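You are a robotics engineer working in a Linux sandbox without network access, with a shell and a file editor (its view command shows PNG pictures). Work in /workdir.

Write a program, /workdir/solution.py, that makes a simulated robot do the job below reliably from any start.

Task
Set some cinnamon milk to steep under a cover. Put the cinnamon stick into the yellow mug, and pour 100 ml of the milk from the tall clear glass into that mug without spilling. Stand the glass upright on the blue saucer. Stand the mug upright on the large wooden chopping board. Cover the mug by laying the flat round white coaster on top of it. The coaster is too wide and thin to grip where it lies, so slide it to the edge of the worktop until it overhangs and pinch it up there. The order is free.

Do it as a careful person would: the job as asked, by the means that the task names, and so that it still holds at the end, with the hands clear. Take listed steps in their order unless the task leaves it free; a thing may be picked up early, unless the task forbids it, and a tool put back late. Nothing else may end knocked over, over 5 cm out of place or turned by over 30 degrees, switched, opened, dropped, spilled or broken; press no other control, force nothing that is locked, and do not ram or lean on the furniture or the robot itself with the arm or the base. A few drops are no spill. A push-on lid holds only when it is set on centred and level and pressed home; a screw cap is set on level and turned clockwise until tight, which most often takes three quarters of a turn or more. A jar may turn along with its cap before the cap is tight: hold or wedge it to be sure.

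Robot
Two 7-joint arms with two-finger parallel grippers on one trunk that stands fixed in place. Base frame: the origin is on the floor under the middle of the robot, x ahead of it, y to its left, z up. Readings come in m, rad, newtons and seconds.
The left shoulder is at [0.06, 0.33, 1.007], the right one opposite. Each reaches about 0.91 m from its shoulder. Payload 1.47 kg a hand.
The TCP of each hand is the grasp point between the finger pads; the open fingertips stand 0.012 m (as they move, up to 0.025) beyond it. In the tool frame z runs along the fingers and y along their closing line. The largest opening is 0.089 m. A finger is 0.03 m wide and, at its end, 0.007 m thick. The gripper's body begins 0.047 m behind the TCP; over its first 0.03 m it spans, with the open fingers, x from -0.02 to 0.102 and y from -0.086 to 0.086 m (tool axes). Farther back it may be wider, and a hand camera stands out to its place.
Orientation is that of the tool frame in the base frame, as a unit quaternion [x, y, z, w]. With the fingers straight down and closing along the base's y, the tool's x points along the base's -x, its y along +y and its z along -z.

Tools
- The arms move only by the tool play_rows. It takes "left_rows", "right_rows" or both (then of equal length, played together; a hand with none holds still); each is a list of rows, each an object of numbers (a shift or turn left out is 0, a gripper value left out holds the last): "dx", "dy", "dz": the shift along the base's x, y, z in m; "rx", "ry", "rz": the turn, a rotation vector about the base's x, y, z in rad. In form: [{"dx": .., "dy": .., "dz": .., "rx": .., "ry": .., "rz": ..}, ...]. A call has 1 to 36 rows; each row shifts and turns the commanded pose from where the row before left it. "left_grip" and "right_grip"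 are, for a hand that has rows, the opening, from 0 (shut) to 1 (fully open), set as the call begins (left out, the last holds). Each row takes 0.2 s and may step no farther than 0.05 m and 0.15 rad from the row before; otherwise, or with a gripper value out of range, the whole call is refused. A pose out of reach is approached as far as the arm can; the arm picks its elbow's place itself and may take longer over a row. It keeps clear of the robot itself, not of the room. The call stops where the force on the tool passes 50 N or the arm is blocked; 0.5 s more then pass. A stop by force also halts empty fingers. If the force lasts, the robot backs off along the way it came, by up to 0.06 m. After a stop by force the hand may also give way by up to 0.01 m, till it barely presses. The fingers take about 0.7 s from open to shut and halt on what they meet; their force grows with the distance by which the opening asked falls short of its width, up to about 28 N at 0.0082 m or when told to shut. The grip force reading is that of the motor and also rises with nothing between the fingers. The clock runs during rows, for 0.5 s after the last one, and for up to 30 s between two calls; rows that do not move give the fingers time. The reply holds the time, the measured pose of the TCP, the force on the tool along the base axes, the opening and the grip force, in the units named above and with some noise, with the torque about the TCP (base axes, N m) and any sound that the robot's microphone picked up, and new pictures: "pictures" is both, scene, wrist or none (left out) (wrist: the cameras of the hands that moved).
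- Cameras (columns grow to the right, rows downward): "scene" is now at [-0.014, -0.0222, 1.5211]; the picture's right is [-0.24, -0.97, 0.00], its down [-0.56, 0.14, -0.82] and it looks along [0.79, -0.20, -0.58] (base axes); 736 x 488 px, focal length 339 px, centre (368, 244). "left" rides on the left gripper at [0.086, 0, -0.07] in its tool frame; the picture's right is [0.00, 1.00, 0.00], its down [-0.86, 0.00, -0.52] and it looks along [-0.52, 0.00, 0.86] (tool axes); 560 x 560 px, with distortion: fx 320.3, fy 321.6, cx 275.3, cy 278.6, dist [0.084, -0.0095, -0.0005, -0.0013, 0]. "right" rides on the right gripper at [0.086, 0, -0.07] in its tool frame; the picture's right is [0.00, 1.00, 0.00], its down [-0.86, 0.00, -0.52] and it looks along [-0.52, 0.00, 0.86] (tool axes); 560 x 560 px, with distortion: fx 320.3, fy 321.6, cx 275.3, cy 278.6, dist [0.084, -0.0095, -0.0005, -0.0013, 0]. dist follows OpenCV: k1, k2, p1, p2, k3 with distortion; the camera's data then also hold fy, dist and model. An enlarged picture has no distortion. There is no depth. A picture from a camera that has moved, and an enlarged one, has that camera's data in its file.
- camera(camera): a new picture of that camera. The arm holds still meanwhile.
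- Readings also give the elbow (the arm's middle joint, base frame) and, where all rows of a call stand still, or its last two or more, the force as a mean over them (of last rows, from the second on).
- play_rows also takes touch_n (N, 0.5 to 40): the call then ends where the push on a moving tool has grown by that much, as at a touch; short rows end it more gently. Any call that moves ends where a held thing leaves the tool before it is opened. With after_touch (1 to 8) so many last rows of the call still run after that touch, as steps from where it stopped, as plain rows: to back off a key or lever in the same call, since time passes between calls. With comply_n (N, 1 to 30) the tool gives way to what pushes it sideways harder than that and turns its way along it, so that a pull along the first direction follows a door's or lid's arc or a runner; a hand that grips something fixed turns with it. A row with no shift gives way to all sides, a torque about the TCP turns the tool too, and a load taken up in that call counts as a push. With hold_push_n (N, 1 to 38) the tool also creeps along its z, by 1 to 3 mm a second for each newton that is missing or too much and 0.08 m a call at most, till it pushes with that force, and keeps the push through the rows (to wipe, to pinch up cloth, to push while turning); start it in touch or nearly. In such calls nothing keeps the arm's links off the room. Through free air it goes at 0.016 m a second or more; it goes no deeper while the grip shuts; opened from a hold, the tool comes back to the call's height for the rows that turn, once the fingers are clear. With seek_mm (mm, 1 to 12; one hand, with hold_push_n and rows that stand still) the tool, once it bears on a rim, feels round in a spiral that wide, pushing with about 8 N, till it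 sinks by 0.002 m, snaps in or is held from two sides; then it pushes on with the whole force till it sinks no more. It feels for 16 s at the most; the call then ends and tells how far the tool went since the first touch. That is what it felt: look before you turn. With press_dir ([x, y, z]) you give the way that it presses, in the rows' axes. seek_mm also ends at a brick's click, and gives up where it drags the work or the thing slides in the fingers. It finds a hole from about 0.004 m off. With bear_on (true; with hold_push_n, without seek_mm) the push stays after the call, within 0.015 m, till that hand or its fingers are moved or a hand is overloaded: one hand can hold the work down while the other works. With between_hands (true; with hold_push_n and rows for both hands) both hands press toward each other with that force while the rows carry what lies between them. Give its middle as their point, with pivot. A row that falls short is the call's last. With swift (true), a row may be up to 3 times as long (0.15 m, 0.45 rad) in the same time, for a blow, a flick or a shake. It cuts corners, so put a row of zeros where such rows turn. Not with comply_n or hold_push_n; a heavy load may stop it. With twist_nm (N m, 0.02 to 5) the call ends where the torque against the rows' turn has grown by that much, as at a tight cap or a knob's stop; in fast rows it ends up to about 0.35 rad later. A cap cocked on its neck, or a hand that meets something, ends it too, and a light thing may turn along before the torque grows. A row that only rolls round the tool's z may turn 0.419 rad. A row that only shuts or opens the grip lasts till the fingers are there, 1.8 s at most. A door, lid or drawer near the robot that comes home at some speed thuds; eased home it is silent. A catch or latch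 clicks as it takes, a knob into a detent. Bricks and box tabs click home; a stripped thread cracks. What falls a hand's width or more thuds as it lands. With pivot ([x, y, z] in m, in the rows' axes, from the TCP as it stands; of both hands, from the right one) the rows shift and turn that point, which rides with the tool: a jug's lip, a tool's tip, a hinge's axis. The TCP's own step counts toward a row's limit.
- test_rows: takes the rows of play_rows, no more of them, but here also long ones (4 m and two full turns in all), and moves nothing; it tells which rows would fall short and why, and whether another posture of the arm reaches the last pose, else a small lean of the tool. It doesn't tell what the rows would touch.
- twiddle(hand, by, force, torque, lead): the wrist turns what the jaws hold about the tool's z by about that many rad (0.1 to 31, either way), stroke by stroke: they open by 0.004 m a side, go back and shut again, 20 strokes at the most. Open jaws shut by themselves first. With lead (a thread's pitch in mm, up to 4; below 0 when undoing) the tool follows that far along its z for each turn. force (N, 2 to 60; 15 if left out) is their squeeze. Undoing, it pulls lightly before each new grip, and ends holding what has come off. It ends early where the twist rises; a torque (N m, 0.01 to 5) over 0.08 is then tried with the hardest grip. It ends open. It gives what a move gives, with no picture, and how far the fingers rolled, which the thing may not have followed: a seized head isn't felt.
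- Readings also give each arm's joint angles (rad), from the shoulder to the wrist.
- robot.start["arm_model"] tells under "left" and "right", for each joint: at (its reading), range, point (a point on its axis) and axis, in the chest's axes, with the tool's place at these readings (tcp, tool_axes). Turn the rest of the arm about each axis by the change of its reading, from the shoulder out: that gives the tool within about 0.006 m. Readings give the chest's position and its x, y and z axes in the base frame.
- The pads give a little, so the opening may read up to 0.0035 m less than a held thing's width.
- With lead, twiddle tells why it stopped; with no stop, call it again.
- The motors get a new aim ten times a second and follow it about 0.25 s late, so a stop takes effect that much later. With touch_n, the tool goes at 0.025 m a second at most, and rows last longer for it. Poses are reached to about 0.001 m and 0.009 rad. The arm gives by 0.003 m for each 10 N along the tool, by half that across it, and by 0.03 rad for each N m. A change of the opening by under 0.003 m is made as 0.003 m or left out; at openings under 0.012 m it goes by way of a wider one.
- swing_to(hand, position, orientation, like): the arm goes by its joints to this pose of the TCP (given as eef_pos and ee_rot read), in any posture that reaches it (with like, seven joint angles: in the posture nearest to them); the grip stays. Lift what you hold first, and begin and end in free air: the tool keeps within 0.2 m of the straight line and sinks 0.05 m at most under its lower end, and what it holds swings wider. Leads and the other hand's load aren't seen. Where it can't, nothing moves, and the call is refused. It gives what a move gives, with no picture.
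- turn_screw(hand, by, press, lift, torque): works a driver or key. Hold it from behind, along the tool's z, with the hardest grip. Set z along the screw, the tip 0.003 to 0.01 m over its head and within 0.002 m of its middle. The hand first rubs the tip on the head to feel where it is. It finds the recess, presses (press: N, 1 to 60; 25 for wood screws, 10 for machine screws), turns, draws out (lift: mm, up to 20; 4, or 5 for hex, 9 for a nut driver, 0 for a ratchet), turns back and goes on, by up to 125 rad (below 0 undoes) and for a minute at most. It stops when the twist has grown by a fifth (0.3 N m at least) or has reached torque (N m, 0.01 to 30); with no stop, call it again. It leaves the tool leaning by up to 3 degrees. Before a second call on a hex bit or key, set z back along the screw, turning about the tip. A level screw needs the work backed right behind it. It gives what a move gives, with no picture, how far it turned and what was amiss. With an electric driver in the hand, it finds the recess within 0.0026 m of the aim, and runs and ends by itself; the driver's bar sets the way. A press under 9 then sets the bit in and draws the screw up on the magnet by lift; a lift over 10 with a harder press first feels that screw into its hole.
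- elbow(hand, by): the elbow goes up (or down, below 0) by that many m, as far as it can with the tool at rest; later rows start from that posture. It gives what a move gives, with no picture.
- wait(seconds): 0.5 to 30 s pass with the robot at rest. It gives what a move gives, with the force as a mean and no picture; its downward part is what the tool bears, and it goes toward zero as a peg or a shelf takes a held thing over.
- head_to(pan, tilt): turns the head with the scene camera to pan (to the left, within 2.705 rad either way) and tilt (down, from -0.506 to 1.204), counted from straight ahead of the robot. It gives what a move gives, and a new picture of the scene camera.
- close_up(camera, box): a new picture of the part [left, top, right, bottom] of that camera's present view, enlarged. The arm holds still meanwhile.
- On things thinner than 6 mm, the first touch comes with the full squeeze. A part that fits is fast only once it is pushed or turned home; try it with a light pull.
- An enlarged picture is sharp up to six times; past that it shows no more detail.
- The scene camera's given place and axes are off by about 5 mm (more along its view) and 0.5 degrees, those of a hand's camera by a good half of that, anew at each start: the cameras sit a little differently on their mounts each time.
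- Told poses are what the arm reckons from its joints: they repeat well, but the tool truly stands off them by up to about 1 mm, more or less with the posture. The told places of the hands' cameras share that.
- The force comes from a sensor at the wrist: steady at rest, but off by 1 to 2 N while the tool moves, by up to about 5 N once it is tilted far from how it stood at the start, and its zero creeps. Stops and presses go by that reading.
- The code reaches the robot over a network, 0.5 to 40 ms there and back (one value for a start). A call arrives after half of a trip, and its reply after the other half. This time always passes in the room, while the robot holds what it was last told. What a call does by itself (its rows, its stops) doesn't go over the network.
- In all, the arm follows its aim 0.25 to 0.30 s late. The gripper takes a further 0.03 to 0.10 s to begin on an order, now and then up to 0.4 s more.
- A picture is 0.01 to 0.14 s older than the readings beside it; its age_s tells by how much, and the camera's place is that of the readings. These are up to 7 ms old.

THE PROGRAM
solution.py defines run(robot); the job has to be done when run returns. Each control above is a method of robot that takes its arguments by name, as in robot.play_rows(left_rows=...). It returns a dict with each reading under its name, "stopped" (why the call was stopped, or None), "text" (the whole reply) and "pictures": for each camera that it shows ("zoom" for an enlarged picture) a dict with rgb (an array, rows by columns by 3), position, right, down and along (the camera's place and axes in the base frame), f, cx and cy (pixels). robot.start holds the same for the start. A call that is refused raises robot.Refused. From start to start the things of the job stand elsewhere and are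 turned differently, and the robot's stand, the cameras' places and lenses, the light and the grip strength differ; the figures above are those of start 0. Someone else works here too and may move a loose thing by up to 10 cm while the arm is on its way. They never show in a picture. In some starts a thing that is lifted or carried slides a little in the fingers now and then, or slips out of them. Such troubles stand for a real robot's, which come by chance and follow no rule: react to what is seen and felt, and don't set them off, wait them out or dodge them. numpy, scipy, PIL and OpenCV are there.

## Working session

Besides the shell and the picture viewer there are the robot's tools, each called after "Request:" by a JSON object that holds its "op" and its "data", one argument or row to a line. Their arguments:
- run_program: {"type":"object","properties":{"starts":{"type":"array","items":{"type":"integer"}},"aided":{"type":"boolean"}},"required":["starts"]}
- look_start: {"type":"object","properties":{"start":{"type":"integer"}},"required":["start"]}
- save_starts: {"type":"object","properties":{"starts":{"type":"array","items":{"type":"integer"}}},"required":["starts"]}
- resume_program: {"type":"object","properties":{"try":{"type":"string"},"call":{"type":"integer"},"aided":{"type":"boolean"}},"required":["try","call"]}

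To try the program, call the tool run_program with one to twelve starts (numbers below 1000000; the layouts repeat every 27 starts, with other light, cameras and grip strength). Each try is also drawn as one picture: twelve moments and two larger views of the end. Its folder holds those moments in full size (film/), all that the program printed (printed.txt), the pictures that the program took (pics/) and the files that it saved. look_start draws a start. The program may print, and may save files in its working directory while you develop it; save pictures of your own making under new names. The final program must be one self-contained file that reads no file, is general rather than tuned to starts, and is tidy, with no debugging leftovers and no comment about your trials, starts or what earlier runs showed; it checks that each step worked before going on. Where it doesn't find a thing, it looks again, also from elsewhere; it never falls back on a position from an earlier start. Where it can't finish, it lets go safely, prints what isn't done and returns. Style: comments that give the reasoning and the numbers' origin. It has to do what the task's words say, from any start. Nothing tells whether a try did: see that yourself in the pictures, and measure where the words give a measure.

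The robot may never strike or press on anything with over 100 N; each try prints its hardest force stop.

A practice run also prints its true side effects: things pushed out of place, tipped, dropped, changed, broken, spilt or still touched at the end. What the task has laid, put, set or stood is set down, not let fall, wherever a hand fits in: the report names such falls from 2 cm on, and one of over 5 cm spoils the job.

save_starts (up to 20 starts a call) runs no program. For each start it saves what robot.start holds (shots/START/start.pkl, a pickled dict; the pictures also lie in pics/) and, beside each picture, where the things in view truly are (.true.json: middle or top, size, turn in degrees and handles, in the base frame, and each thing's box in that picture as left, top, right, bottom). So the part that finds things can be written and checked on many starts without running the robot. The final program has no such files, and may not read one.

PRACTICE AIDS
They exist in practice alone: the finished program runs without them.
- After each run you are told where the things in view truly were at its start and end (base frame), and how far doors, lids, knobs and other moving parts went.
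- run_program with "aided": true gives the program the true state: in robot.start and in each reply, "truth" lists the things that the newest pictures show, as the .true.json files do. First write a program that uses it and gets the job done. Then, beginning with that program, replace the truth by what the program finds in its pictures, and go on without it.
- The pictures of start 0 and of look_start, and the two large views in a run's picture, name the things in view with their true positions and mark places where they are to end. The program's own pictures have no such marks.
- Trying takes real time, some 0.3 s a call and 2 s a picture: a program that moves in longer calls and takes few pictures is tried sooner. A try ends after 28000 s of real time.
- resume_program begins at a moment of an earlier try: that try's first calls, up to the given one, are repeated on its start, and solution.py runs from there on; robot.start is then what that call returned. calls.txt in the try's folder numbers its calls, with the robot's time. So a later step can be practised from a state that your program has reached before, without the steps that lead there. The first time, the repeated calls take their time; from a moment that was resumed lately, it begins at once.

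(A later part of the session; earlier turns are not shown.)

```bash
mkdir -p /workdir/dev; cd /workdir/dev; cat > kin0.py <<'E'
import numpy as np
from scipy.spatial.transform import Rotation as Rot
def rotv(v): return Rot.from_rotvec(v).as_matrix()
def vrot(R): return Rot.from_matrix(R).as_rotvec()
class Arm:
    def __init__(s,start,h):
        m=start['arm_model'][h]
        s.P=np.array(m['point'])+np.array(start['chest position']);A=np.array(m['axis']);s.A=A/np.linalg.norm(A,axis=1)[:,None]
        s.tcp=np.array(m['tcp'])+np.array(start['chest position']);s.R=np.array(m['tool_axes']).T; s.at=np.array(m['at']); s.rng=np.array(m['range'])
    def fk(s,q):
        R=np.eye(3);t=np.zeros(3);P=[];A=[]
        for j in range(7):
            p=R@s.P[j]+t;a=R@s.A[j];P.append(p);A.append(a)
            Rj=rotv(a*(q[j]-s.at[j]));R=Rj@R;t=Rj@(t-p)+p
        return R@s.tcp+t,R@s.R,np.array(P),np.array(A)
    def track(s,q,p,R,W=np.ones(7),n=20):
        q=np.array(q,float)
        p0,R0,_,_=s.fk(q)
        for k in range(1,n+1):
            pk=p0+(p-p0)*k/n;Rk=rotv(vrot(R@R0.T)*k/n)@R0
            for _ in range(3):
                pc,Rc,P,A=s.fk(q)
                J=np.vstack([np.cross(A,pc-P).T,A.T])*W
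                e=np.r_[pk-pc,vrot(Rk@Rc.T)]
                q+=W*(J.T@np.linalg.solve(J@J.T+1e-6*np.eye(6),e))
        return q
E
python3 - <<'E'
import pickle,numpy as np
from kin0 import *
np.set_printoptions(precision=3,suppress=True,linewidth=150)
s=pickle.load(open('../shots/0/start.pkl','rb'))
a=Arm(s,'left')
Q=np.array([[0.394, 0.553, 0.401, 0.548, -0.234, 2.066, -2.512],[0.119, 0.271, 0.407, 0.993, -0.108, 1.899, -2.665],[-0.037, 0.14, 0.342, 1.159, -0.044, 1.852, -2.852],[-0.152, 0.079, 0.258, 1.229, -0.017, 1.838, -3.039],[-1.187, 0.223, 1.337, 1.22, -0.225, 1.861, -3.063],[-1.272, 0.469, 1.56, 1.131, -0.504, 1.955, -3.061],[-1.236, 0.401, 1.602, 1.21, -0.428, 1.916, -2.92],[-1.058, 0.365, 1.553, 1.208, -0.387, 1.906, -2.775],[-0.747, 0.386, 1.431, 1.14, -0.407, 1.92, -2.611],[-0.344, 0.478, 1.285, 0.965, -0.501, 1.984, -2.447],[0.23, 0.665, 1.066, 0.496, -0.702, 2.154, -2.384]])
for i in range(len(Q)-1):
    p,R,_,_=a.fk(Q[i+1]); print(p, a.track(Q[i],p,R)-Q[i+1])
E
```

```text
[0.518 0.129 1.212] [ 0.008 -0.001 -0.012  0.     0.003 -0.    -0.002]
[0.519 0.209 1.212] [ 0.002 -0.    -0.003  0.     0.    -0.    -0.   ]
[0.519 0.29  1.213] [-0.001  0.     0.002 -0.    -0.     0.     0.   ]
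[0.519 0.369 1.214] [ 0.937 -0.146 -1.158  0.006  0.212 -0.022 -0.154]
[0.519 0.448 1.213] [ 0.054 -0.163 -0.276  0.017  0.2   -0.065 -0.127]
[0.519 0.37  1.212] [ 0.001  0.005  0.005 -0.    -0.005  0.002  0.003]
[0.519 0.291 1.213] [ 0.     0.003  0.004 -0.    -0.003  0.001  0.002]
[0.519 0.21  1.212] [-0.002  0.005  0.009 -0.001 -0.007  0.002  0.004]
[0.519 0.13  1.212] [-0.003  0.006  0.013 -0.001 -0.009  0.003  0.004]
[0.519 0.051 1.213] [-0.001  0.003  0.014 -0.002 -0.012  0.003  0.002]
```

```bash
cd /workdir/dev; cat > q.py <<'E'
# quick helpers for experiments
import numpy as np, cv2
from scipy.spatial.transform import Rotation as Rot
from kin0 import *
np.set_printoptions(precision=4,suppress=True,linewidth=170)
def tool(az,pitch,flip=False):
    az,pitch=np.radians(az),np.radians(pitch)
    z=np.array([np.cos(az)*np.cos(pitch),np.sin(az)*np.cos(pitch),-np.sin(pitch)])
    y=np.array([np.sin(az),-np.cos(az),0.])
    if flip: y=-y
    return np.column_stack([np.cross(y,z),y,z])
class Q:
    def __init__(s,robot):
        s.r=robot; s.s=robot.start
    def up(s,r):
        if 'time_s' in r: s.s=r
        if r.get('stopped'): print('STOPPED',r['stopped'])
        for k,v in r.items():
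            if 'reach' in k or 'sound' in k or 'short' in k: print('  NOTE',k,v)
        return r
    def pose(s,h): return np.array(s.s[h+'_eef_pos']),Rot.from_quat(s.s[h+'_ee_rot']).as_matrix()
    def q(s,h): return np.array(s.s[h+'_joint angles'])
    def line(s,h,p=None,R=None,step=0.04,turn=0.12,grip=None,still=0,**kw):
        p0,R0=s.pose(h)
        p=p0 if p is None else np.array(p,float); R=R0 if R is None else R
        d=p-p0;w=vrot(R@R0.T)
        n=max(1,int(np.ceil(max(np.linalg.norm(d)/step,np.linalg.norm(w)/turn))))
        rows=[dict(zip(('dx','dy','dz','rx','ry','rz'),map(float,np.r_[d,w]/n)))]*n+[{}]*still
        while rows:
            a={h+'_rows':rows[:36]};rows=rows[36:]
            if grip is not None:a[h+'_grip']=grip
            r=s.up(s.r.play_rows(**a,**kw))
            if r['stopped']:break
        return r
    def grip(s,h,g,n=1):
        return s.up(s.r.play_rows(**{h+'_rows':[{}]*n,h+'_grip':g}))
    def swing(s,h,p,R,like=None):
        a=dict(hand=h,position=[float(x) for x in p],orientation=[float(x) for x in Rot.from_matrix(R).as_quat()])
        if like is not None:a['like']=[float(x) for x in like]
        try: return s.up(s.r.swing_to(**a))
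        except s.r.Refused as e: print('REFUSED',e)
    def pic(s,c): return s.r.camera(camera=c)['pictures'][c]
    def zoom(s,c,box): return s.r.close_up(camera=c,box=[float(b) for b in box])['pictures']['zoom']
    def st(s,h,tag=''): print(tag,s.s['time_s'],h,s.pose(h)[0],'q',s.q(h),'F',s.s[h+'_force'],s.s.get(h+'_mean force'),'w',s.s[h+'_gripper_width'],s.s[h+'_finger_force'])
def ik(arm,p,R,seeds=30,rng=np.random.default_rng(0)):
    out=[]
    for i in range(seeds):
        q=rng.uniform(arm.rng[:,0],arm.rng[:,1])*0.7; q[3]=1.5
        for it in range(60):
            pc,Rc,P,A=arm.fk(q)
            J=np.vstack([np.cross(A,pc-P).T,A.T]);e=np.r_[p-pc,vrot(R@Rc.T)]
            if np.abs(e).max()<1e-4:break
            dq=J.T@np.linalg.solve(J@J.T+1e-3*np.eye(6),e);dq*=min(1,0.5/np.abs(dq).max())
            q=np.clip(q+dq,arm.rng[:,0]+.05,arm.rng[:,1]-.05)
        if np.abs(e).max()<1e-3: out.append((q,P))
    return out
def save(name,pic): cv2.imwrite(name+'.png',pic['rgb'][...,::-1])
E
cat > ../solution.py <<'E'
import sys; sys.path.insert(0,'/workdir/dev')
from q import *
def run(robot):
    q=Q(robot)
    L=Arm(robot.start,'left');Rr=Arm(robot.start,'right')
    def sw(h,p,R):
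        A=L if h=='left' else Rr
        sol=ik(A,np.array(p),R)
        sol.sort(key=lambda s:-min(s[1][3][2],s[1][4][2]+0.1)+0.02*np.abs(s[0][[0,2,4,6]]).sum())
        print('like',sol[0][0],len(sol))
        q.swing(h,p,R,sol[0][0]); q.st(h)
    sw('left',[0.25,0.70,1.15],tool(60,70))
    sw('right',[0.25,-0.70,1.15],tool(-60,70))
    q.up(robot.head_to(pan=0,tilt=0.75))
    q.up(robot.head_to(pan=0,tilt=1.2))
    q.up(robot.head_to(pan=0,tilt=0.75))
    q.zoom('scene',[250,160,490,320])
    sw('left',[0.62,0.16,1.15],tool(-17,25)); q.pic('left')
    q.line('left',[0.65,0.153,1.03],tool(-17,15));q.st('left'); q.pic('left'); 
    sw('right',[0.60,-0.339,1.12],tool(0,50)); q.pic('right')
    q.line('right',[0.68,-0.339,1.06],tool(0,50));q.st('right'); q.pic('right')
    q.line('right',[0.55,-0.339,1.15],tool(0,50))
    sw('right',[0.56,-0.13,1.10],tool(80,10)); q.pic('right')
    q.grip('left',0.2);q.pic('right')
    q.grip('left',0.0);q.pic('right'); q.pic('left');q.st('left')
    sw('right',[0.5,-0.15,1.1],tool(0,70)); q.pic('right')
E
```

```text
(no output)
```

Request:
{"op": "run_program", "data": {
  "starts": [0]
}}

```text
start 0: the program ran to its end; ended at 31 s after 24 calls; force stops 0; side effects: none; picture: runs/004_start0/film.png
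truly, at the start (base frame, m): cinnamon stick middle [0.726, -0.132, 0.915], turned 39.0 degrees; yellow mug middle [0.73, -0.339, 0.956], turned 99.0 degrees; tall glass middle [0.78, 0.113, 0.98], turned 17.0 degrees; saucer middle [0.555, 0.144, 0.919], turned -108.0 degrees; large chopping board top [0.715, -0.585, 0.928], turned 0.0 degrees; coaster middle [0.536, -0.153, 0.913], turned 73.0 degrees
truly, at the end (base frame, m): cinnamon stick middle [0.726, -0.132, 0.915], turned 39.0 degrees; yellow mug middle [0.73, -0.339, 0.956], turned 99.0 degrees; tall glass middle [0.78, 0.113, 0.98], turned 17.0 degrees; saucer middle [0.555, 0.144, 0.919], turned -108.0 degrees; large chopping board top [0.715, -0.585, 0.928], turned 0.0 degrees; coaster middle [0.536, -0.153, 0.913], turned 73.0 degrees; island top drawer middle [0.903, 0.206, 0.766], slid to 0.0 (shut 0.0, open 0.43)
truly, parts that move: island top drawer slides from 0 (shut) to 430 (open) mm: 0 at the start, 0 to 0 on the way, 0 at the end
like [-1.1817 -0.4683  0.0555  2.0784  0.0568  1.1831 -0.0928] 23
 3.6 left [0.2497 0.6998 1.1498] q [-1.138 -0.468  0.023  2.079  0.035  1.183 -0.072] F [0.0, -0.1, 0.1] None w 0.0888 0.1
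like [-1.2294 -0.4697  0.0912  2.078   0.0791  1.1846 -0.1106] 21
 7.7 right [ 0.2495 -0.7005  1.1497] q [-1.18  -0.466  0.054  2.075  0.056  1.187 -0.089] F [0.3, 0.0, -0.2] None w 0.0888 0.1
like [ 0.3169 -0.1797 -0.0268  2.3201 -0.0281 -0.1334  0.0209] 26
 14.1 left [0.62   0.1593 1.1503] q [ 0.278 -0.18   0.019  2.316  0.016 -0.126 -0.014] F [0.0, -0.2, 0.0] None w 0.0888 0.1
 15.5 left [0.6502 0.1536 1.0299] q [ 0.344  0.239 -0.068  2.382 -0.033 -0.789  0.035] F [0.2, -0.4, -0.4] None w 0.0888 0.0
like [ 0.1035 -0.2638 -0.1136  2.1796 -0.0371  0.5263  0.0083] 22
 18.1 right [ 0.5999 -0.3386  1.1198] q [ 0.089 -0.264 -0.099  2.18  -0.035  0.527  0.005] F [0.1, 0.2, 0.5] None w 0.0888 0.1
 19.3 right [ 0.6801 -0.3393  1.0612] q [ 0.098  0.045 -0.115  2.028  0.058  0.368 -0.059] F [-0.2, 0.3, 0.9] None w 0.0888 0.0
like [-0.015   0.0398 -0.0397  2.0914  1.486   1.3784 -2.1124] 27
 24.0 right [ 0.5603 -0.1305  1.1005] q [ 0.045  0.04  -0.101  2.089  1.485  1.382 -2.108] F [0.0, 0.1, 0.4] None w 0.0888 0.0
 26.6 left [0.6495 0.1538 1.0294] q [ 0.344  0.239 -0.068  2.384 -0.033 -0.791  0.035] F [0.1, -0.2, 0.0] [-0.01, -0.11, 0.06] w 0.0 19.9
like [ 0.3133 -0.2632  0.1215  2.0397 -0.1308  1.0489  0.483 ] 22
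 30.5 right [ 0.5005 -0.1501  1.1   ] q [ 0.302 -0.262  0.133  2.037 -0.131  1.049  0.48 ] F [-0.3, 0.0, 0.1] None w 0.0888 0.0
```

```bash
cd /workdir; cat > dev/mont.py <<'E'
import sys,cv2,numpy as np
# mont.py out cols height files...
out,cols,H=sys.argv[1],int(sys.argv[2]),int(sys.argv[3])
ims=[]
for f in sys.argv[4:]:
    im=cv2.imread(f); s=H/im.shape[0]; im=cv2.resize(im,(int(im.shape[1]*s),H),interpolation=cv2.INTER_AREA if s<1 else cv2.INTER_CUBIC)
    t=f.split('/'); lab=(t[-3][-8:]+' ' if len(t)>2 else '')+t[-1][:-4]
    cv2.putText(im,lab,(4,14),0,0.45,(0,0,0),3);cv2.putText(im,lab,(4,14),0,0.45,(0,255,255),1); ims.append(im)
rows=[np.hstack(ims[i:i+cols]) for i in range(0,len(ims),cols)]
W=max(r.shape[1] for r in rows)
cv2.imwrite(out,np.vstack([np.pad(r,((0,0),(0,W-r.shape[1]),(0,0))) for r in rows]))
E
ls runs/004_start0/pics/*.png; P=runs/004_start0/pics; python3 dev/mont.py v/a.png 2 488 $(ls $P/*scene.png | tail -3) $P/*zoom.png;  python3 dev/mont.py v/b.png 3 560 $(ls $P/*left.png $P/*right.png | grep -v 000_)
```

```text
runs/004_start0/pics/000_left.png
runs/004_start0/pics/000_right.png
runs/004_start0/pics/000_scene.png
runs/004_start0/pics/004_scene.png
runs/004_start0/pics/005_scene.png
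runs/004_start0/pics/006_scene.png
runs/004_start0/pics/007_zoom.png
runs/004_start0/pics/009_left.png
runs/004_start0/pics/011_left.png
runs/004_start0/pics/014_right.png
runs/004_start0/pics/016_right.png
runs/004_start0/pics/020_right.png
runs/004_start0/pics/022_right.png
runs/004_start0/pics/024_right.png
runs/004_start0/pics/025_left.png
runs/004_start0/pics/028_right.png
```

View /workdir/v/a.png

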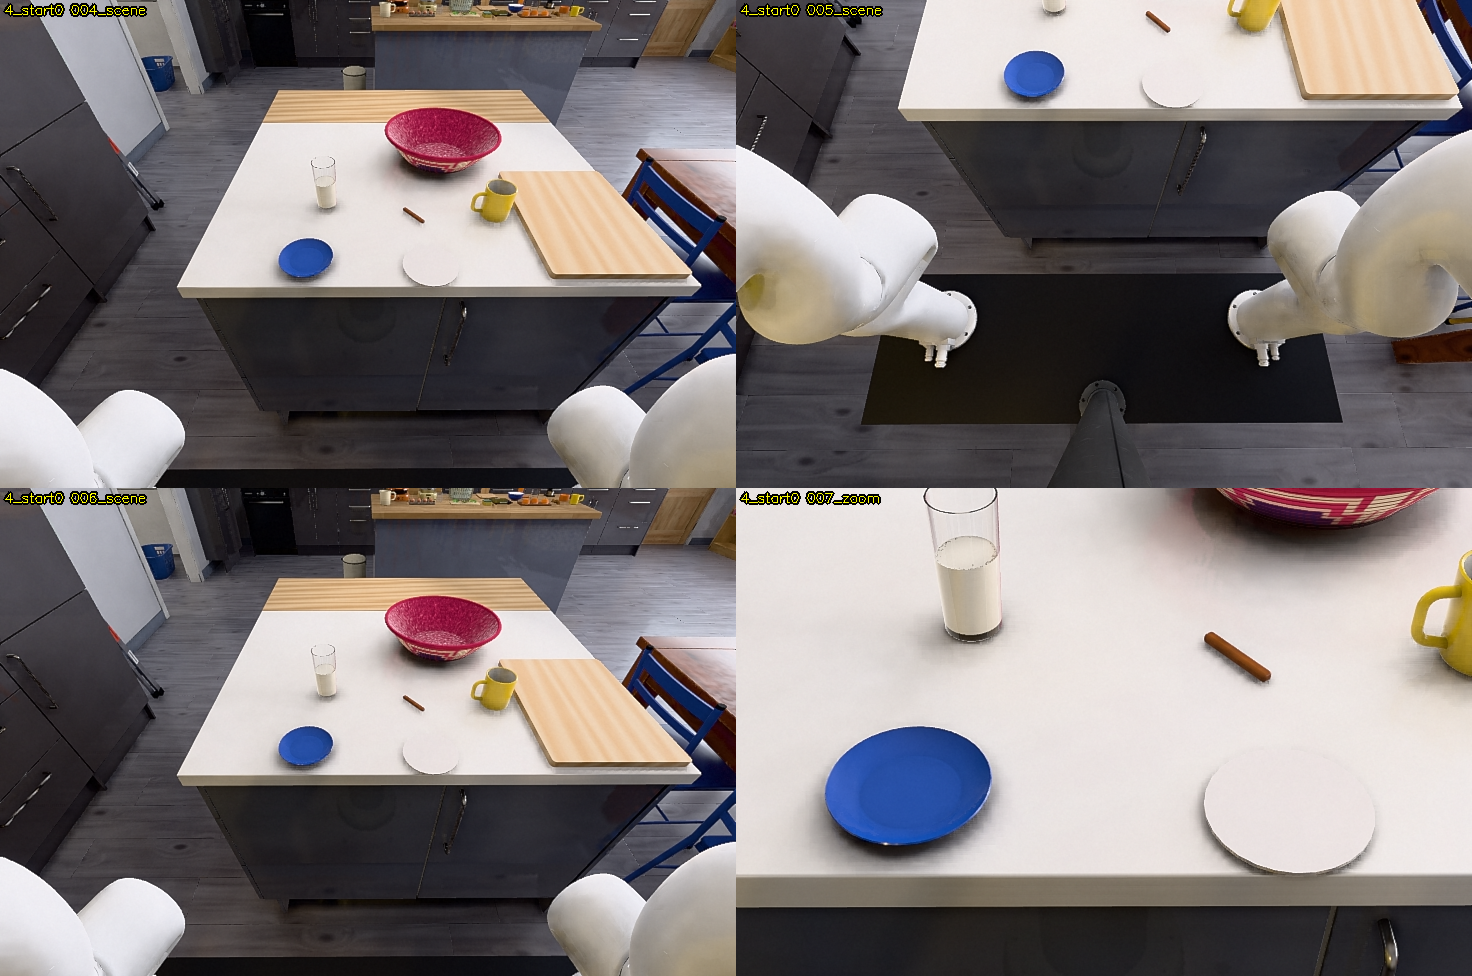

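View /workdir/v/b.png

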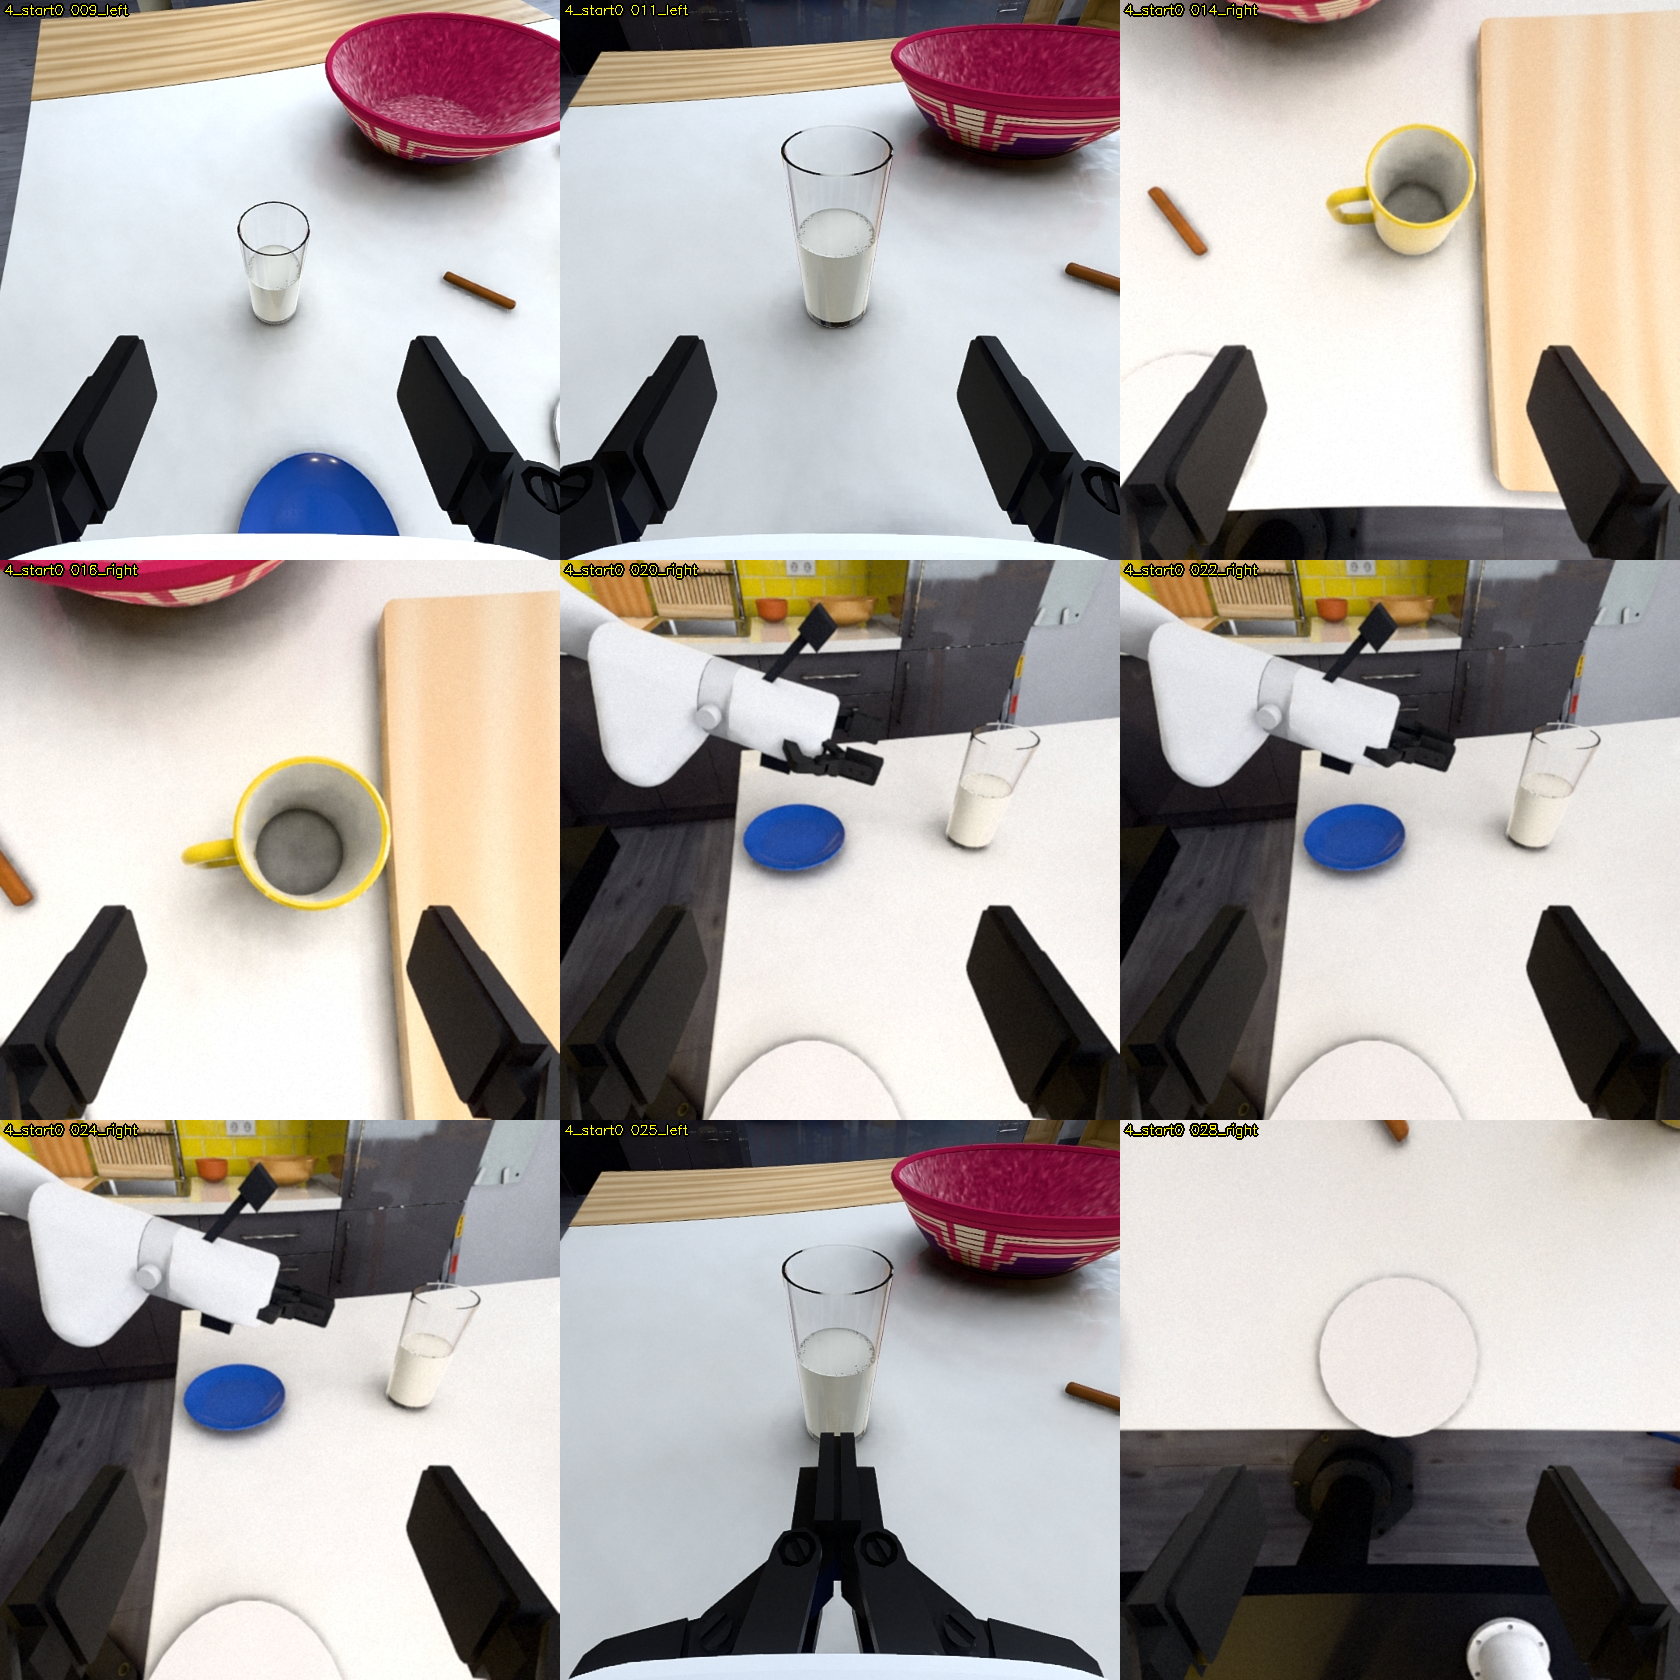

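```bash
cd /workdir/dev; cat >> q.py <<'E'
def proj(pic,X):
    X=np.asarray(X,float)-pic['position']
    z=X@np.array(pic['along']);x=X@np.array(pic['right'])/z;y=X@np.array(pic['down'])/z
    if 'dist' in pic:
        k1,k2,p1,p2,k3=pic['dist'];r=x*x+y*y;g=1+r*(k1+r*(k2+r*k3))
        x,y=x*g+2*p1*x*y+p2*(r+2*x*x),y*g+p1*(r+2*y*y)+2*p2*x*y
    return np.stack([pic['f']*x+pic['cx'],pic.get('fy',pic['f'])*y+pic['cy']],-1)
def load(path):
    import json
    d=json.load(open(path[:-4]+'.json')); d={k:(np.array(v) if isinstance(v,list) else v) for k,v in d.items()}
    d['rgb']=cv2.imread(path)[...,::-1].copy(); return d
def zoom_at(q,c,pic,X,r):
    u=proj(pic,X); h=r*pic['f']/np.linalg.norm(np.array(X)-pic['position'])
    H,W=pic['rgb'].shape[:2]
    return q.zoom(c,[max(0,u[0]-h),max(0,u[1]-h),min(W,u[0]+h),min(H,u[1]+h)])
E
cat > ../solution.py <<'E'
import sys; sys.path.insert(0,'/workdir/dev')
from q import *
def run(robot):
    q=Q(robot)
    L=Arm(robot.start,'left');Rr=Arm(robot.start,'right')
    def sw(h,p,R):
        A=L if h=='left' else Rr
        sol=ik(A,np.array(p),R)
        sol.sort(key=lambda s:-min(s[1][3][2],s[1][4][2]+0.1)+0.02*np.abs(s[0][[0,2,4,6]]).sum())
        print('like',sol[0][0],len(sol))
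        q.swing(h,p,R,sol[0][0]); q.st(h)
    sw('left',[0.25,0.70,1.15],tool(60,70))
    sw('right',[0.25,-0.70,1.15],tool(-60,70))
    # side views: camera below the fingers, near the worktop's level
    sw('right',[0.40,-0.30,1.10],tool(0,0,True)); 
    q.line('right',[0.40,-0.30,1.045],tool(0,20,True),still=3); p=q.pic('right'); zoom_at(q,'right',p,[0.73,-0.32,0.955],0.075)
    q.line('right',[0.40,-0.30,1.15],tool(0,20,True))
    sw('right',[0.25,-0.70,1.15],tool(-60,70))
    sw('left',[0.40,0.06,1.10],tool(0,10,True)); 
    q.line('left',[0.40,0.06,1.045],tool(0,20,True),still=3); p=q.pic('left'); zoom_at(q,'left',p,[0.78,0.113,0.98],0.08);zoom_at(q,'left',p,[0.555,0.144,0.92],0.08);zoom_at(q,'left',p,[0.726,-0.132,0.92],0.05)
    q.line('left',[0.40,0.06,1.15],tool(0,20,True))
    sw('left',[0.25,0.70,1.15],tool(60,70))
    sw('right',[0.70,-0.339,1.12],tool(0,59)); 
    q.line('right',[0.728,-0.339,1.08],tool(0,59),still=3);  p=q.pic('right'); zoom_at(q,'right',p,[0.73,-0.339,1.0],0.06)
E
```

```text
(no output)
```

Request:
{"op": "run_program", "data": {
  "starts": [0]
}}

```text
start 0: the program ran to its end; ended at 32 s after 20 calls; force stops 0; side effects: none; picture: runs/005_start0/film.png
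truly, at the start (base frame, m): cinnamon stick middle [0.726, -0.132, 0.915], turned 39.0 degrees; yellow mug middle [0.73, -0.339, 0.956], turned 99.0 degrees; tall glass middle [0.78, 0.113, 0.98], turned 17.0 degrees; saucer middle [0.555, 0.144, 0.919], turned -108.0 degrees; large chopping board top [0.715, -0.585, 0.928], turned 0.0 degrees; coaster middle [0.536, -0.153, 0.913], turned 73.0 degrees
truly, at the end (base frame, m): cinnamon stick middle [0.726, -0.132, 0.915], turned 39.0 degrees; yellow mug middle [0.73, -0.339, 0.956], turned 99.0 degrees; tall glass middle [0.78, 0.113, 0.98], turned 17.0 degrees; saucer middle [0.555, 0.144, 0.919], turned -108.0 degrees; large chopping board top [0.715, -0.585, 0.928], turned 0.0 degrees; coaster middle [0.536, -0.153, 0.913], turned 73.0 degrees; large chopping board middle [0.715, -0.585, 0.919], turned 0.0 degrees; woven basket middle [1.05, -0.25, 0.962], turned 33.0 degrees
like [-1.1817 -0.4683  0.0555  2.0784  0.0568  1.1831 -0.0928] 23
 3.8 left [0.2493 0.7003 1.1503] q [-1.138 -0.469  0.023  2.082  0.035  1.178 -0.079] F [0.1, 0.3, 0.1] None w 0.0888 0.1
like [-1.2294 -0.4697  0.0912  2.078   0.0791  1.1846 -0.1106] 21
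 7.8 right [ 0.2498 -0.7006  1.1497] q [-1.183 -0.466  0.056  2.077  0.056  1.183 -0.091] F [0.1, 0.3, -0.1] None w 0.0888 0.0
like [ 0.1675 -1.2443 -0.1749  3.0016 -2.6558  0.2361 -0.6409] 8
 11.8 right [ 0.3999 -0.2998  1.0995] q [ 0.173 -1.246 -0.183  3.004 -2.651  0.239 -0.651] F [0.3, 0.1, 0.7] None w 0.0888 0.1
like [-0.9488 -0.4717 -0.1167  2.0788 -0.0516  1.1828 -0.0039] 23
 18.4 right [ 0.2499 -0.6997  1.1496] q [-0.949 -0.475 -0.115  2.082 -0.052  1.178 -0.002] F [-0.2, 0.1, 0.1] None w 0.0888 0.1
like [ 0.8478 -0.5563  0.2024  2.6407 -1.608   0.9556 -1.0554] 25
 21.7 left [0.3992 0.0593 1.1001] q [ 0.822 -0.559  0.227  2.641 -1.602  0.944 -1.054] F [0.1, 0.1, -0.1] None w 0.0888 0.1
like [-1.079  -0.4677 -0.0207  2.079   0.0092  1.1816 -0.0539] 24
 27.8 left [0.2501 0.7003 1.15  ] q [-1.044 -0.466 -0.047  2.077 -0.007  1.182 -0.04 ] F [0.1, -0.3, 0.3] None w 0.0888 0.0
like [-0.0014  0.1537 -0.0161  1.6291  0.0152  0.818  -0.024 ] 23
 29.9 right [ 0.7005 -0.3377  1.1197] q [-0.005  0.157 -0.01   1.625  0.01   0.822 -0.017] F [0.0, 0.1, 0.2] None w 0.0888 0.1
```

```bash
cd /workdir; P=runs/005_start0/pics; ls $P/*zoom.png; python3 dev/mont.py v/a.png 3 560 $P/*zoom.png
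```

```text
runs/005_start0/pics/008_zoom.png
runs/005_start0/pics/015_zoom.png
runs/005_start0/pics/016_zoom.png
runs/005_start0/pics/017_zoom.png
runs/005_start0/pics/024_zoom.png
```

View /workdir/v/a.png

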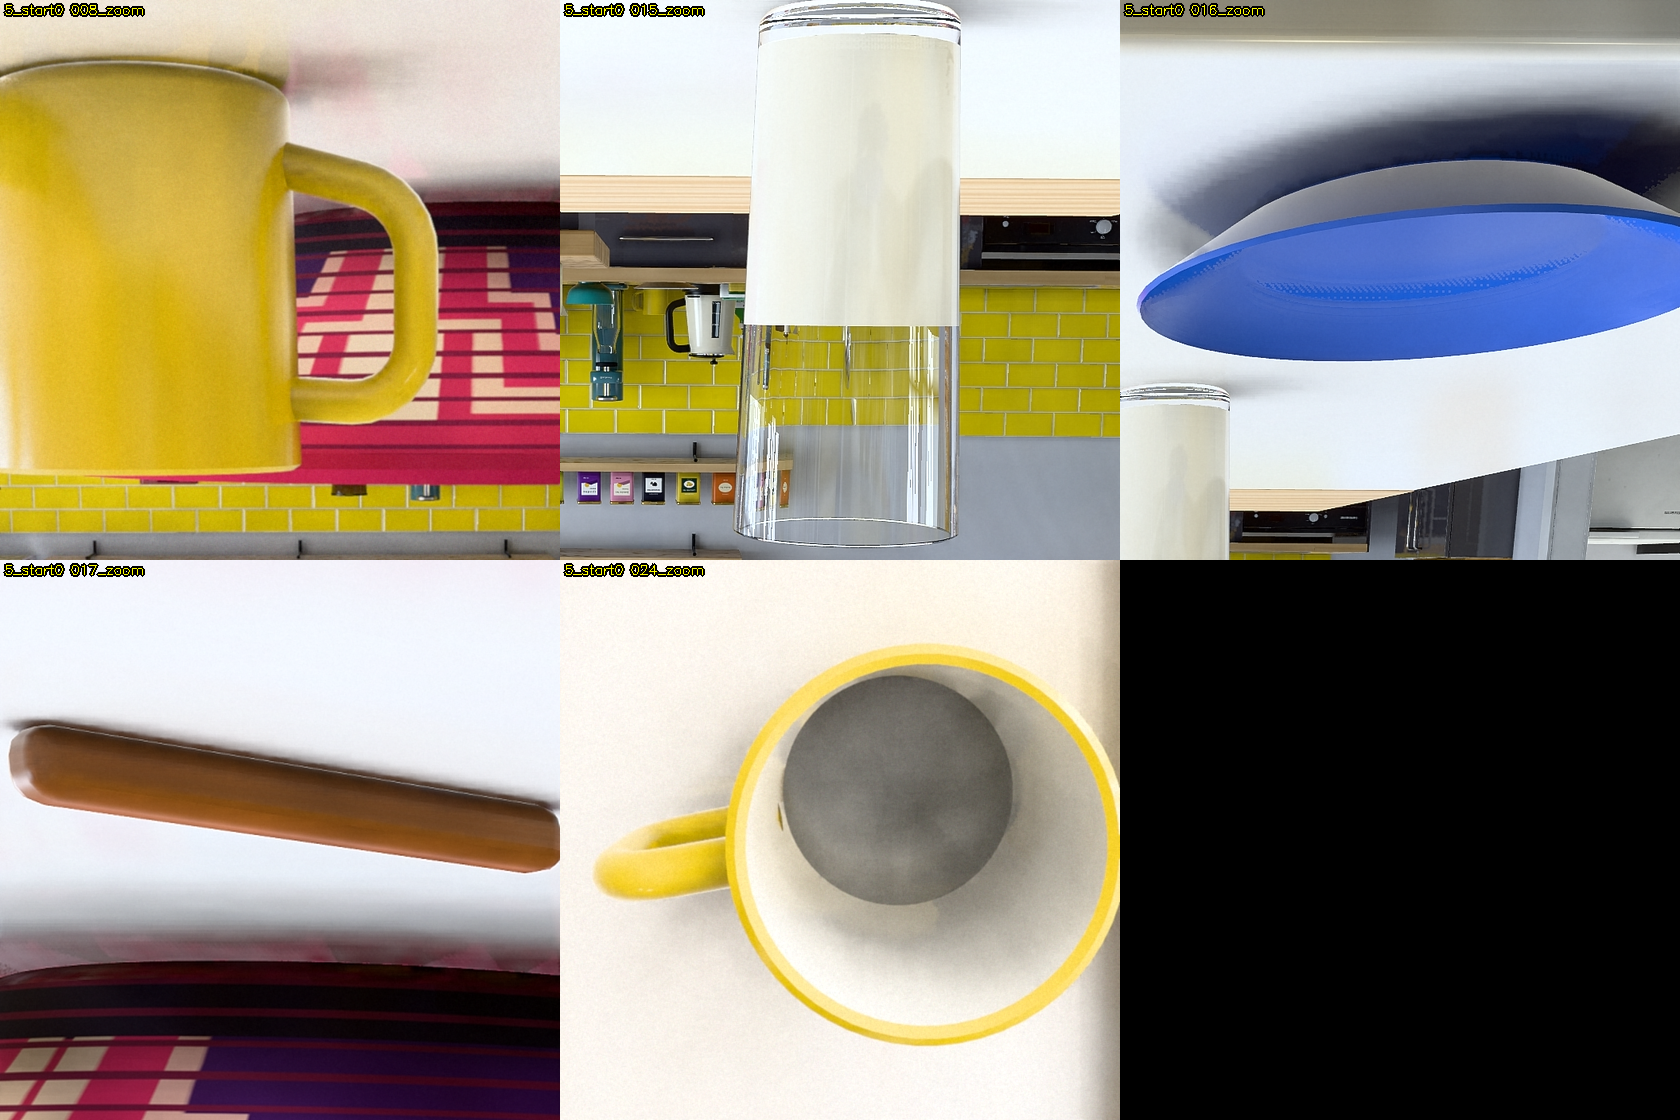

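```bash
cd /workdir/dev; cat > meas.py <<'E'
from q import *
def plane(pic,o,u,v,ur,vr,res=0.00025):
    a=np.arange(ur[0],ur[1],res);b=np.arange(vr[1],vr[0],-res)
    X=np.array(o)+a[None,:,None]*np.array(u)+b[:,None,None]*np.array(v)
    m=proj(pic,X).astype(np.float32)
    im=cv2.remap(pic['rgb'][...,::-1],m[...,0],m[...,1],cv2.INTER_LINEAR)
    for x in np.arange(np.ceil(ur[0]*100),ur[1]*100):
        c=int((x/100-ur[0])/res); cv2.line(im,(c,0),(c,12),(0,0,255)); cv2.putText(im,str(int(x)),(c-5,24),0,0.4,(0,0,255))
        for y in np.arange(np.ceil(vr[0]*100),vr[1]*100):
            r=int((vr[1]-y/100)/res); cv2.circle(im,(c,r),1,(0,0,255),-1)
    for y in np.arange(np.ceil(vr[0]*100),vr[1]*100):
        r=int((vr[1]-y/100)/res); cv2.putText(im,str(int(y)),(2,r+4),0,0.4,(0,0,255))
    return im
def side(pic,o,ur,vr):
    d=np.array(o)-pic['position'];d[2]=0;d/=np.linalg.norm(d)
    return plane(pic,o,[d[1],-d[0],0],[0,0,1],ur,vr)
if __name__=='__main__':
    P='../runs/005_start0/pics/'
    g=load(P+'015_zoom.png');m=load(P+'008_zoom.png');s=load(P+'016_zoom.png');t=load(P+'024_zoom.png')
    print(g['position'],m['position'],t['position'])
    a=side(g,[0.78,0.113,0.91],(-.045,.045),(-.01,.15));b=side(m,[0.73,-0.339,0.91],(-.08,.05),(-.01,.15));c=plane(t,[0.73,-0.339,1.002],[0,-1,0],[1,0,0],(-.08,.05),(-.08,.08))
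    d=plane(t,[0.73,-0.339,0.916],[0,-1,0],[1,0,0],(-.045,.045),(-.08,.08))
    cv2.imwrite('../v/a.png',np.hstack([a,b,c,d]))
    s2=load('../runs/004_start0/pics/007_zoom.png')
    cv2.imwrite('../v/b.png',np.hstack([side(s,[0.555,0.144,0.91],(-.075,.075),(-.075,.075)),plane(s2,[0.555,0.144,0.916],[0,-1,0],[1,0,0],(-.075,.075),(-.075,.075))]))
E
python3 meas.py
```

```text
[0.3049 0.0605 0.9881] [ 0.3041 -0.2987  0.9883] [ 0.7645 -0.3394  1.1845]
```

View /workdir/v/a.png

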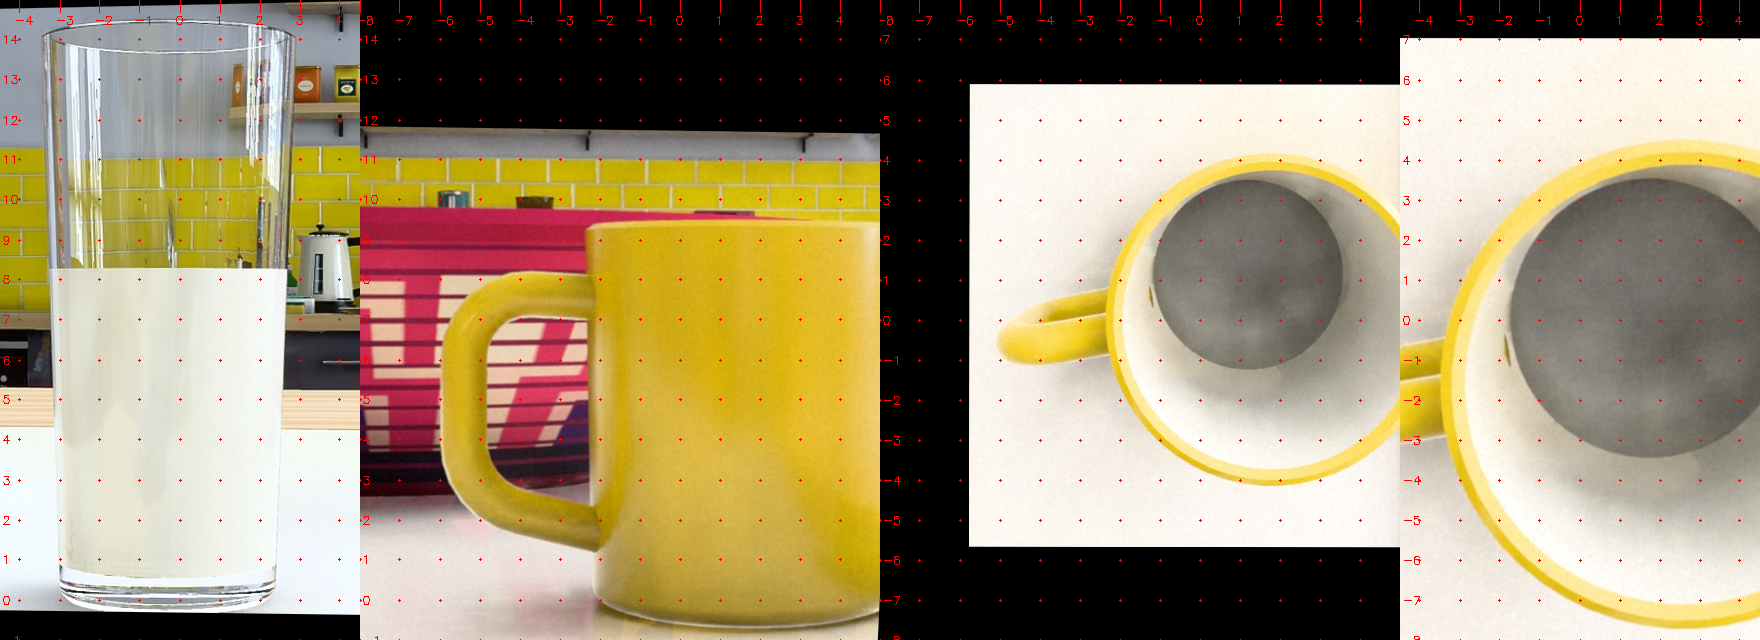

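View /workdir/v/b.png

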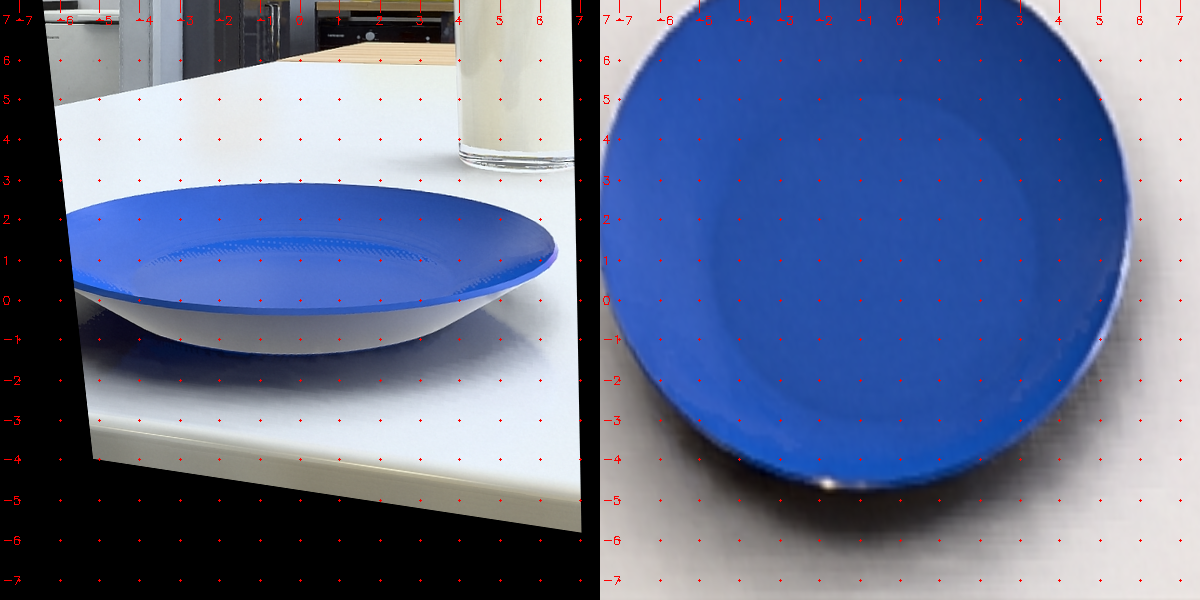

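```bash
cd /workdir/dev; cat > ../solution.py <<'E'
import sys; sys.path.insert(0,'/workdir/dev')
from q import *
import pickle
def run(robot):
    q=Q(robot)
    L=Arm(robot.start,'left');Rr=Arm(robot.start,'right')
    def sw(h,p,R):
        A=L if h=='left' else Rr
        sol=ik(A,np.array(p),R)
        sol.sort(key=lambda s:-min(s[1][3][2],s[1][4][2]+0.1)+0.02*np.abs(s[0][[0,2,4,6]]).sum())
        q.swing(h,p,R,sol[0][0]); q.st(h)
    sw('left',[0.70,0.33,1.20],tool(0,0))
    sw('right',[0.62,-0.25,1.14],tool(90,-30))
    out=[]
    def shot(r=0.14,off=-0.08):
        q.line('left',still=3)
        p=q.pic('right'); P,R=q.pose('left'); out.append((zoom_at(q,'right',p,P+off*R[:,2],r),P,R,q.q('left'),q.s['left_gripper_width']));
    shot(); out.append((q.pic('right'),*q.pose('left'),q.q('left'),0.089))
    R0=tool(0,0)
    q.line('left',R=rotv([np.pi/2,0,0])@R0); shot()
    q.grip('left',0.68); shot()
    q.grip('left',0.28); shot()
    q.grip('left',0.08); shot()
    q.line('left',R=R0); shot()
    q.up(robot.head_to(pan=0.7,tilt=0.6)); out.append((q.pic('scene'),*q.pose('left'),q.q('left'),0.089))
    pickle.dump(out,open('grip.pkl','wb'))
E
```

```text
(no output)
```

Request:
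{"op": "run_program", "data": {
  "starts": [0]
}}

```text
start 0: the program crashed; ended at 7 s after 5 calls; force stops 0; side effects: none; picture: runs/006_start0/film.png
truly, at the start (base frame, m): cinnamon stick middle [0.726, -0.132, 0.915], turned 39.0 degrees; yellow mug middle [0.73, -0.339, 0.956], turned 99.0 degrees; tall glass middle [0.78, 0.113, 0.98], turned 17.0 degrees; saucer middle [0.555, 0.144, 0.919], turned -108.0 degrees; large chopping board top [0.715, -0.585, 0.928], turned 0.0 degrees; coaster middle [0.536, -0.153, 0.913], turned 73.0 degrees
truly, at the end (base frame, m): cinnamon stick middle [0.726, -0.132, 0.915], turned 39.0 degrees; yellow mug middle [0.73, -0.339, 0.956], turned 99.0 degrees; tall glass middle [0.78, 0.113, 0.98], turned 17.0 degrees; saucer middle [0.555, 0.144, 0.919], turned -108.0 degrees; large chopping board top [0.715, -0.585, 0.928], turned 0.0 degrees; coaster middle [0.536, -0.153, 0.913], turned 73.0 degrees
 5.4 left [0.6997 0.3301 1.1995] q [ 1.1    0.908 -1.754  2.068 -0.557 -0.983  1.37 ] F [0.4, 0.0, -0.2] None w 0.0888 0.1
REFUSED it found no way there; nothing moved
 5.4 right [ 0.2777 -0.2759  1.2944] q [ 1.562 -0.707 -0.464  1.456 -0.4    2.299 -2.217] F [0.0, 0.1, -0.1] None w 0.0888 0.1
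Traceback (most recent call last):
  File "solution.py", line 18, in run
    shot(); out.append((q.pic('right'),*q.pose('left'),q.q('left'),0.089))
    ~~~~^^
  File "solution.py", line 17, in shot
    p=q.pic('right'); P,R=q.pose('left'); out.append((zoom_at(q,'right',p,P+off*R[:,2],r),P,R,q.q('left'),q.s['left_gripper_width']));
                                                      ~~~~~~~^^^^^^^^^^^^^^^^^^^^^^^^^^^^
  File "/workdir/dev/q.py", line 72, in zoom_at
    return q.zoom(c,[max(0,u[0]-h),max(0,u[1]-h),min(W,u[0]+h),min(H,u[1]+h)])
           ~~~~~~^^^^^^^^^^^^^^^^^^^^^^^^^^^^^^^^^^^^^^^^^^^^^^^^^^^^^^^^^^^^^
  File "/workdir/dev/q.py", line 43, in zoom
    def zoom(s,c,box): return s.r.close_up(camera=c,box=[float(b) for b in box])['pictures']['zoom']
                              ~~~~~~~~~~~~^^^^^^^^^^^^^^^^^^^^^^^^^^^^^^^^^^^^^^
Refused: 836.83483666572 is not a number from 0 to 560
```

```bash
cd /workdir; python3 - <<'E'
s=open('solution.py').read()
s=s.replace("""    sw('left',[0.70,0.33,1.20],tool(0,0))
    sw('right',[0.62,-0.25,1.14],tool(90,-30))""","""    sw('left',[0.25,0.70,1.15],tool(60,70))
    sw('right',[0.25,-0.70,1.15],tool(-60,70))
    q.swing('left',[0.70,0.33,1.20],tool(0,0),[0,0,0,2.2,0,-0.5,0]);q.st('left')
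    sw('right',[0.60,-0.20,1.115],tool(90,0))""")
open('solution.py','w').write(s)
E
```

```text
(no output)
```

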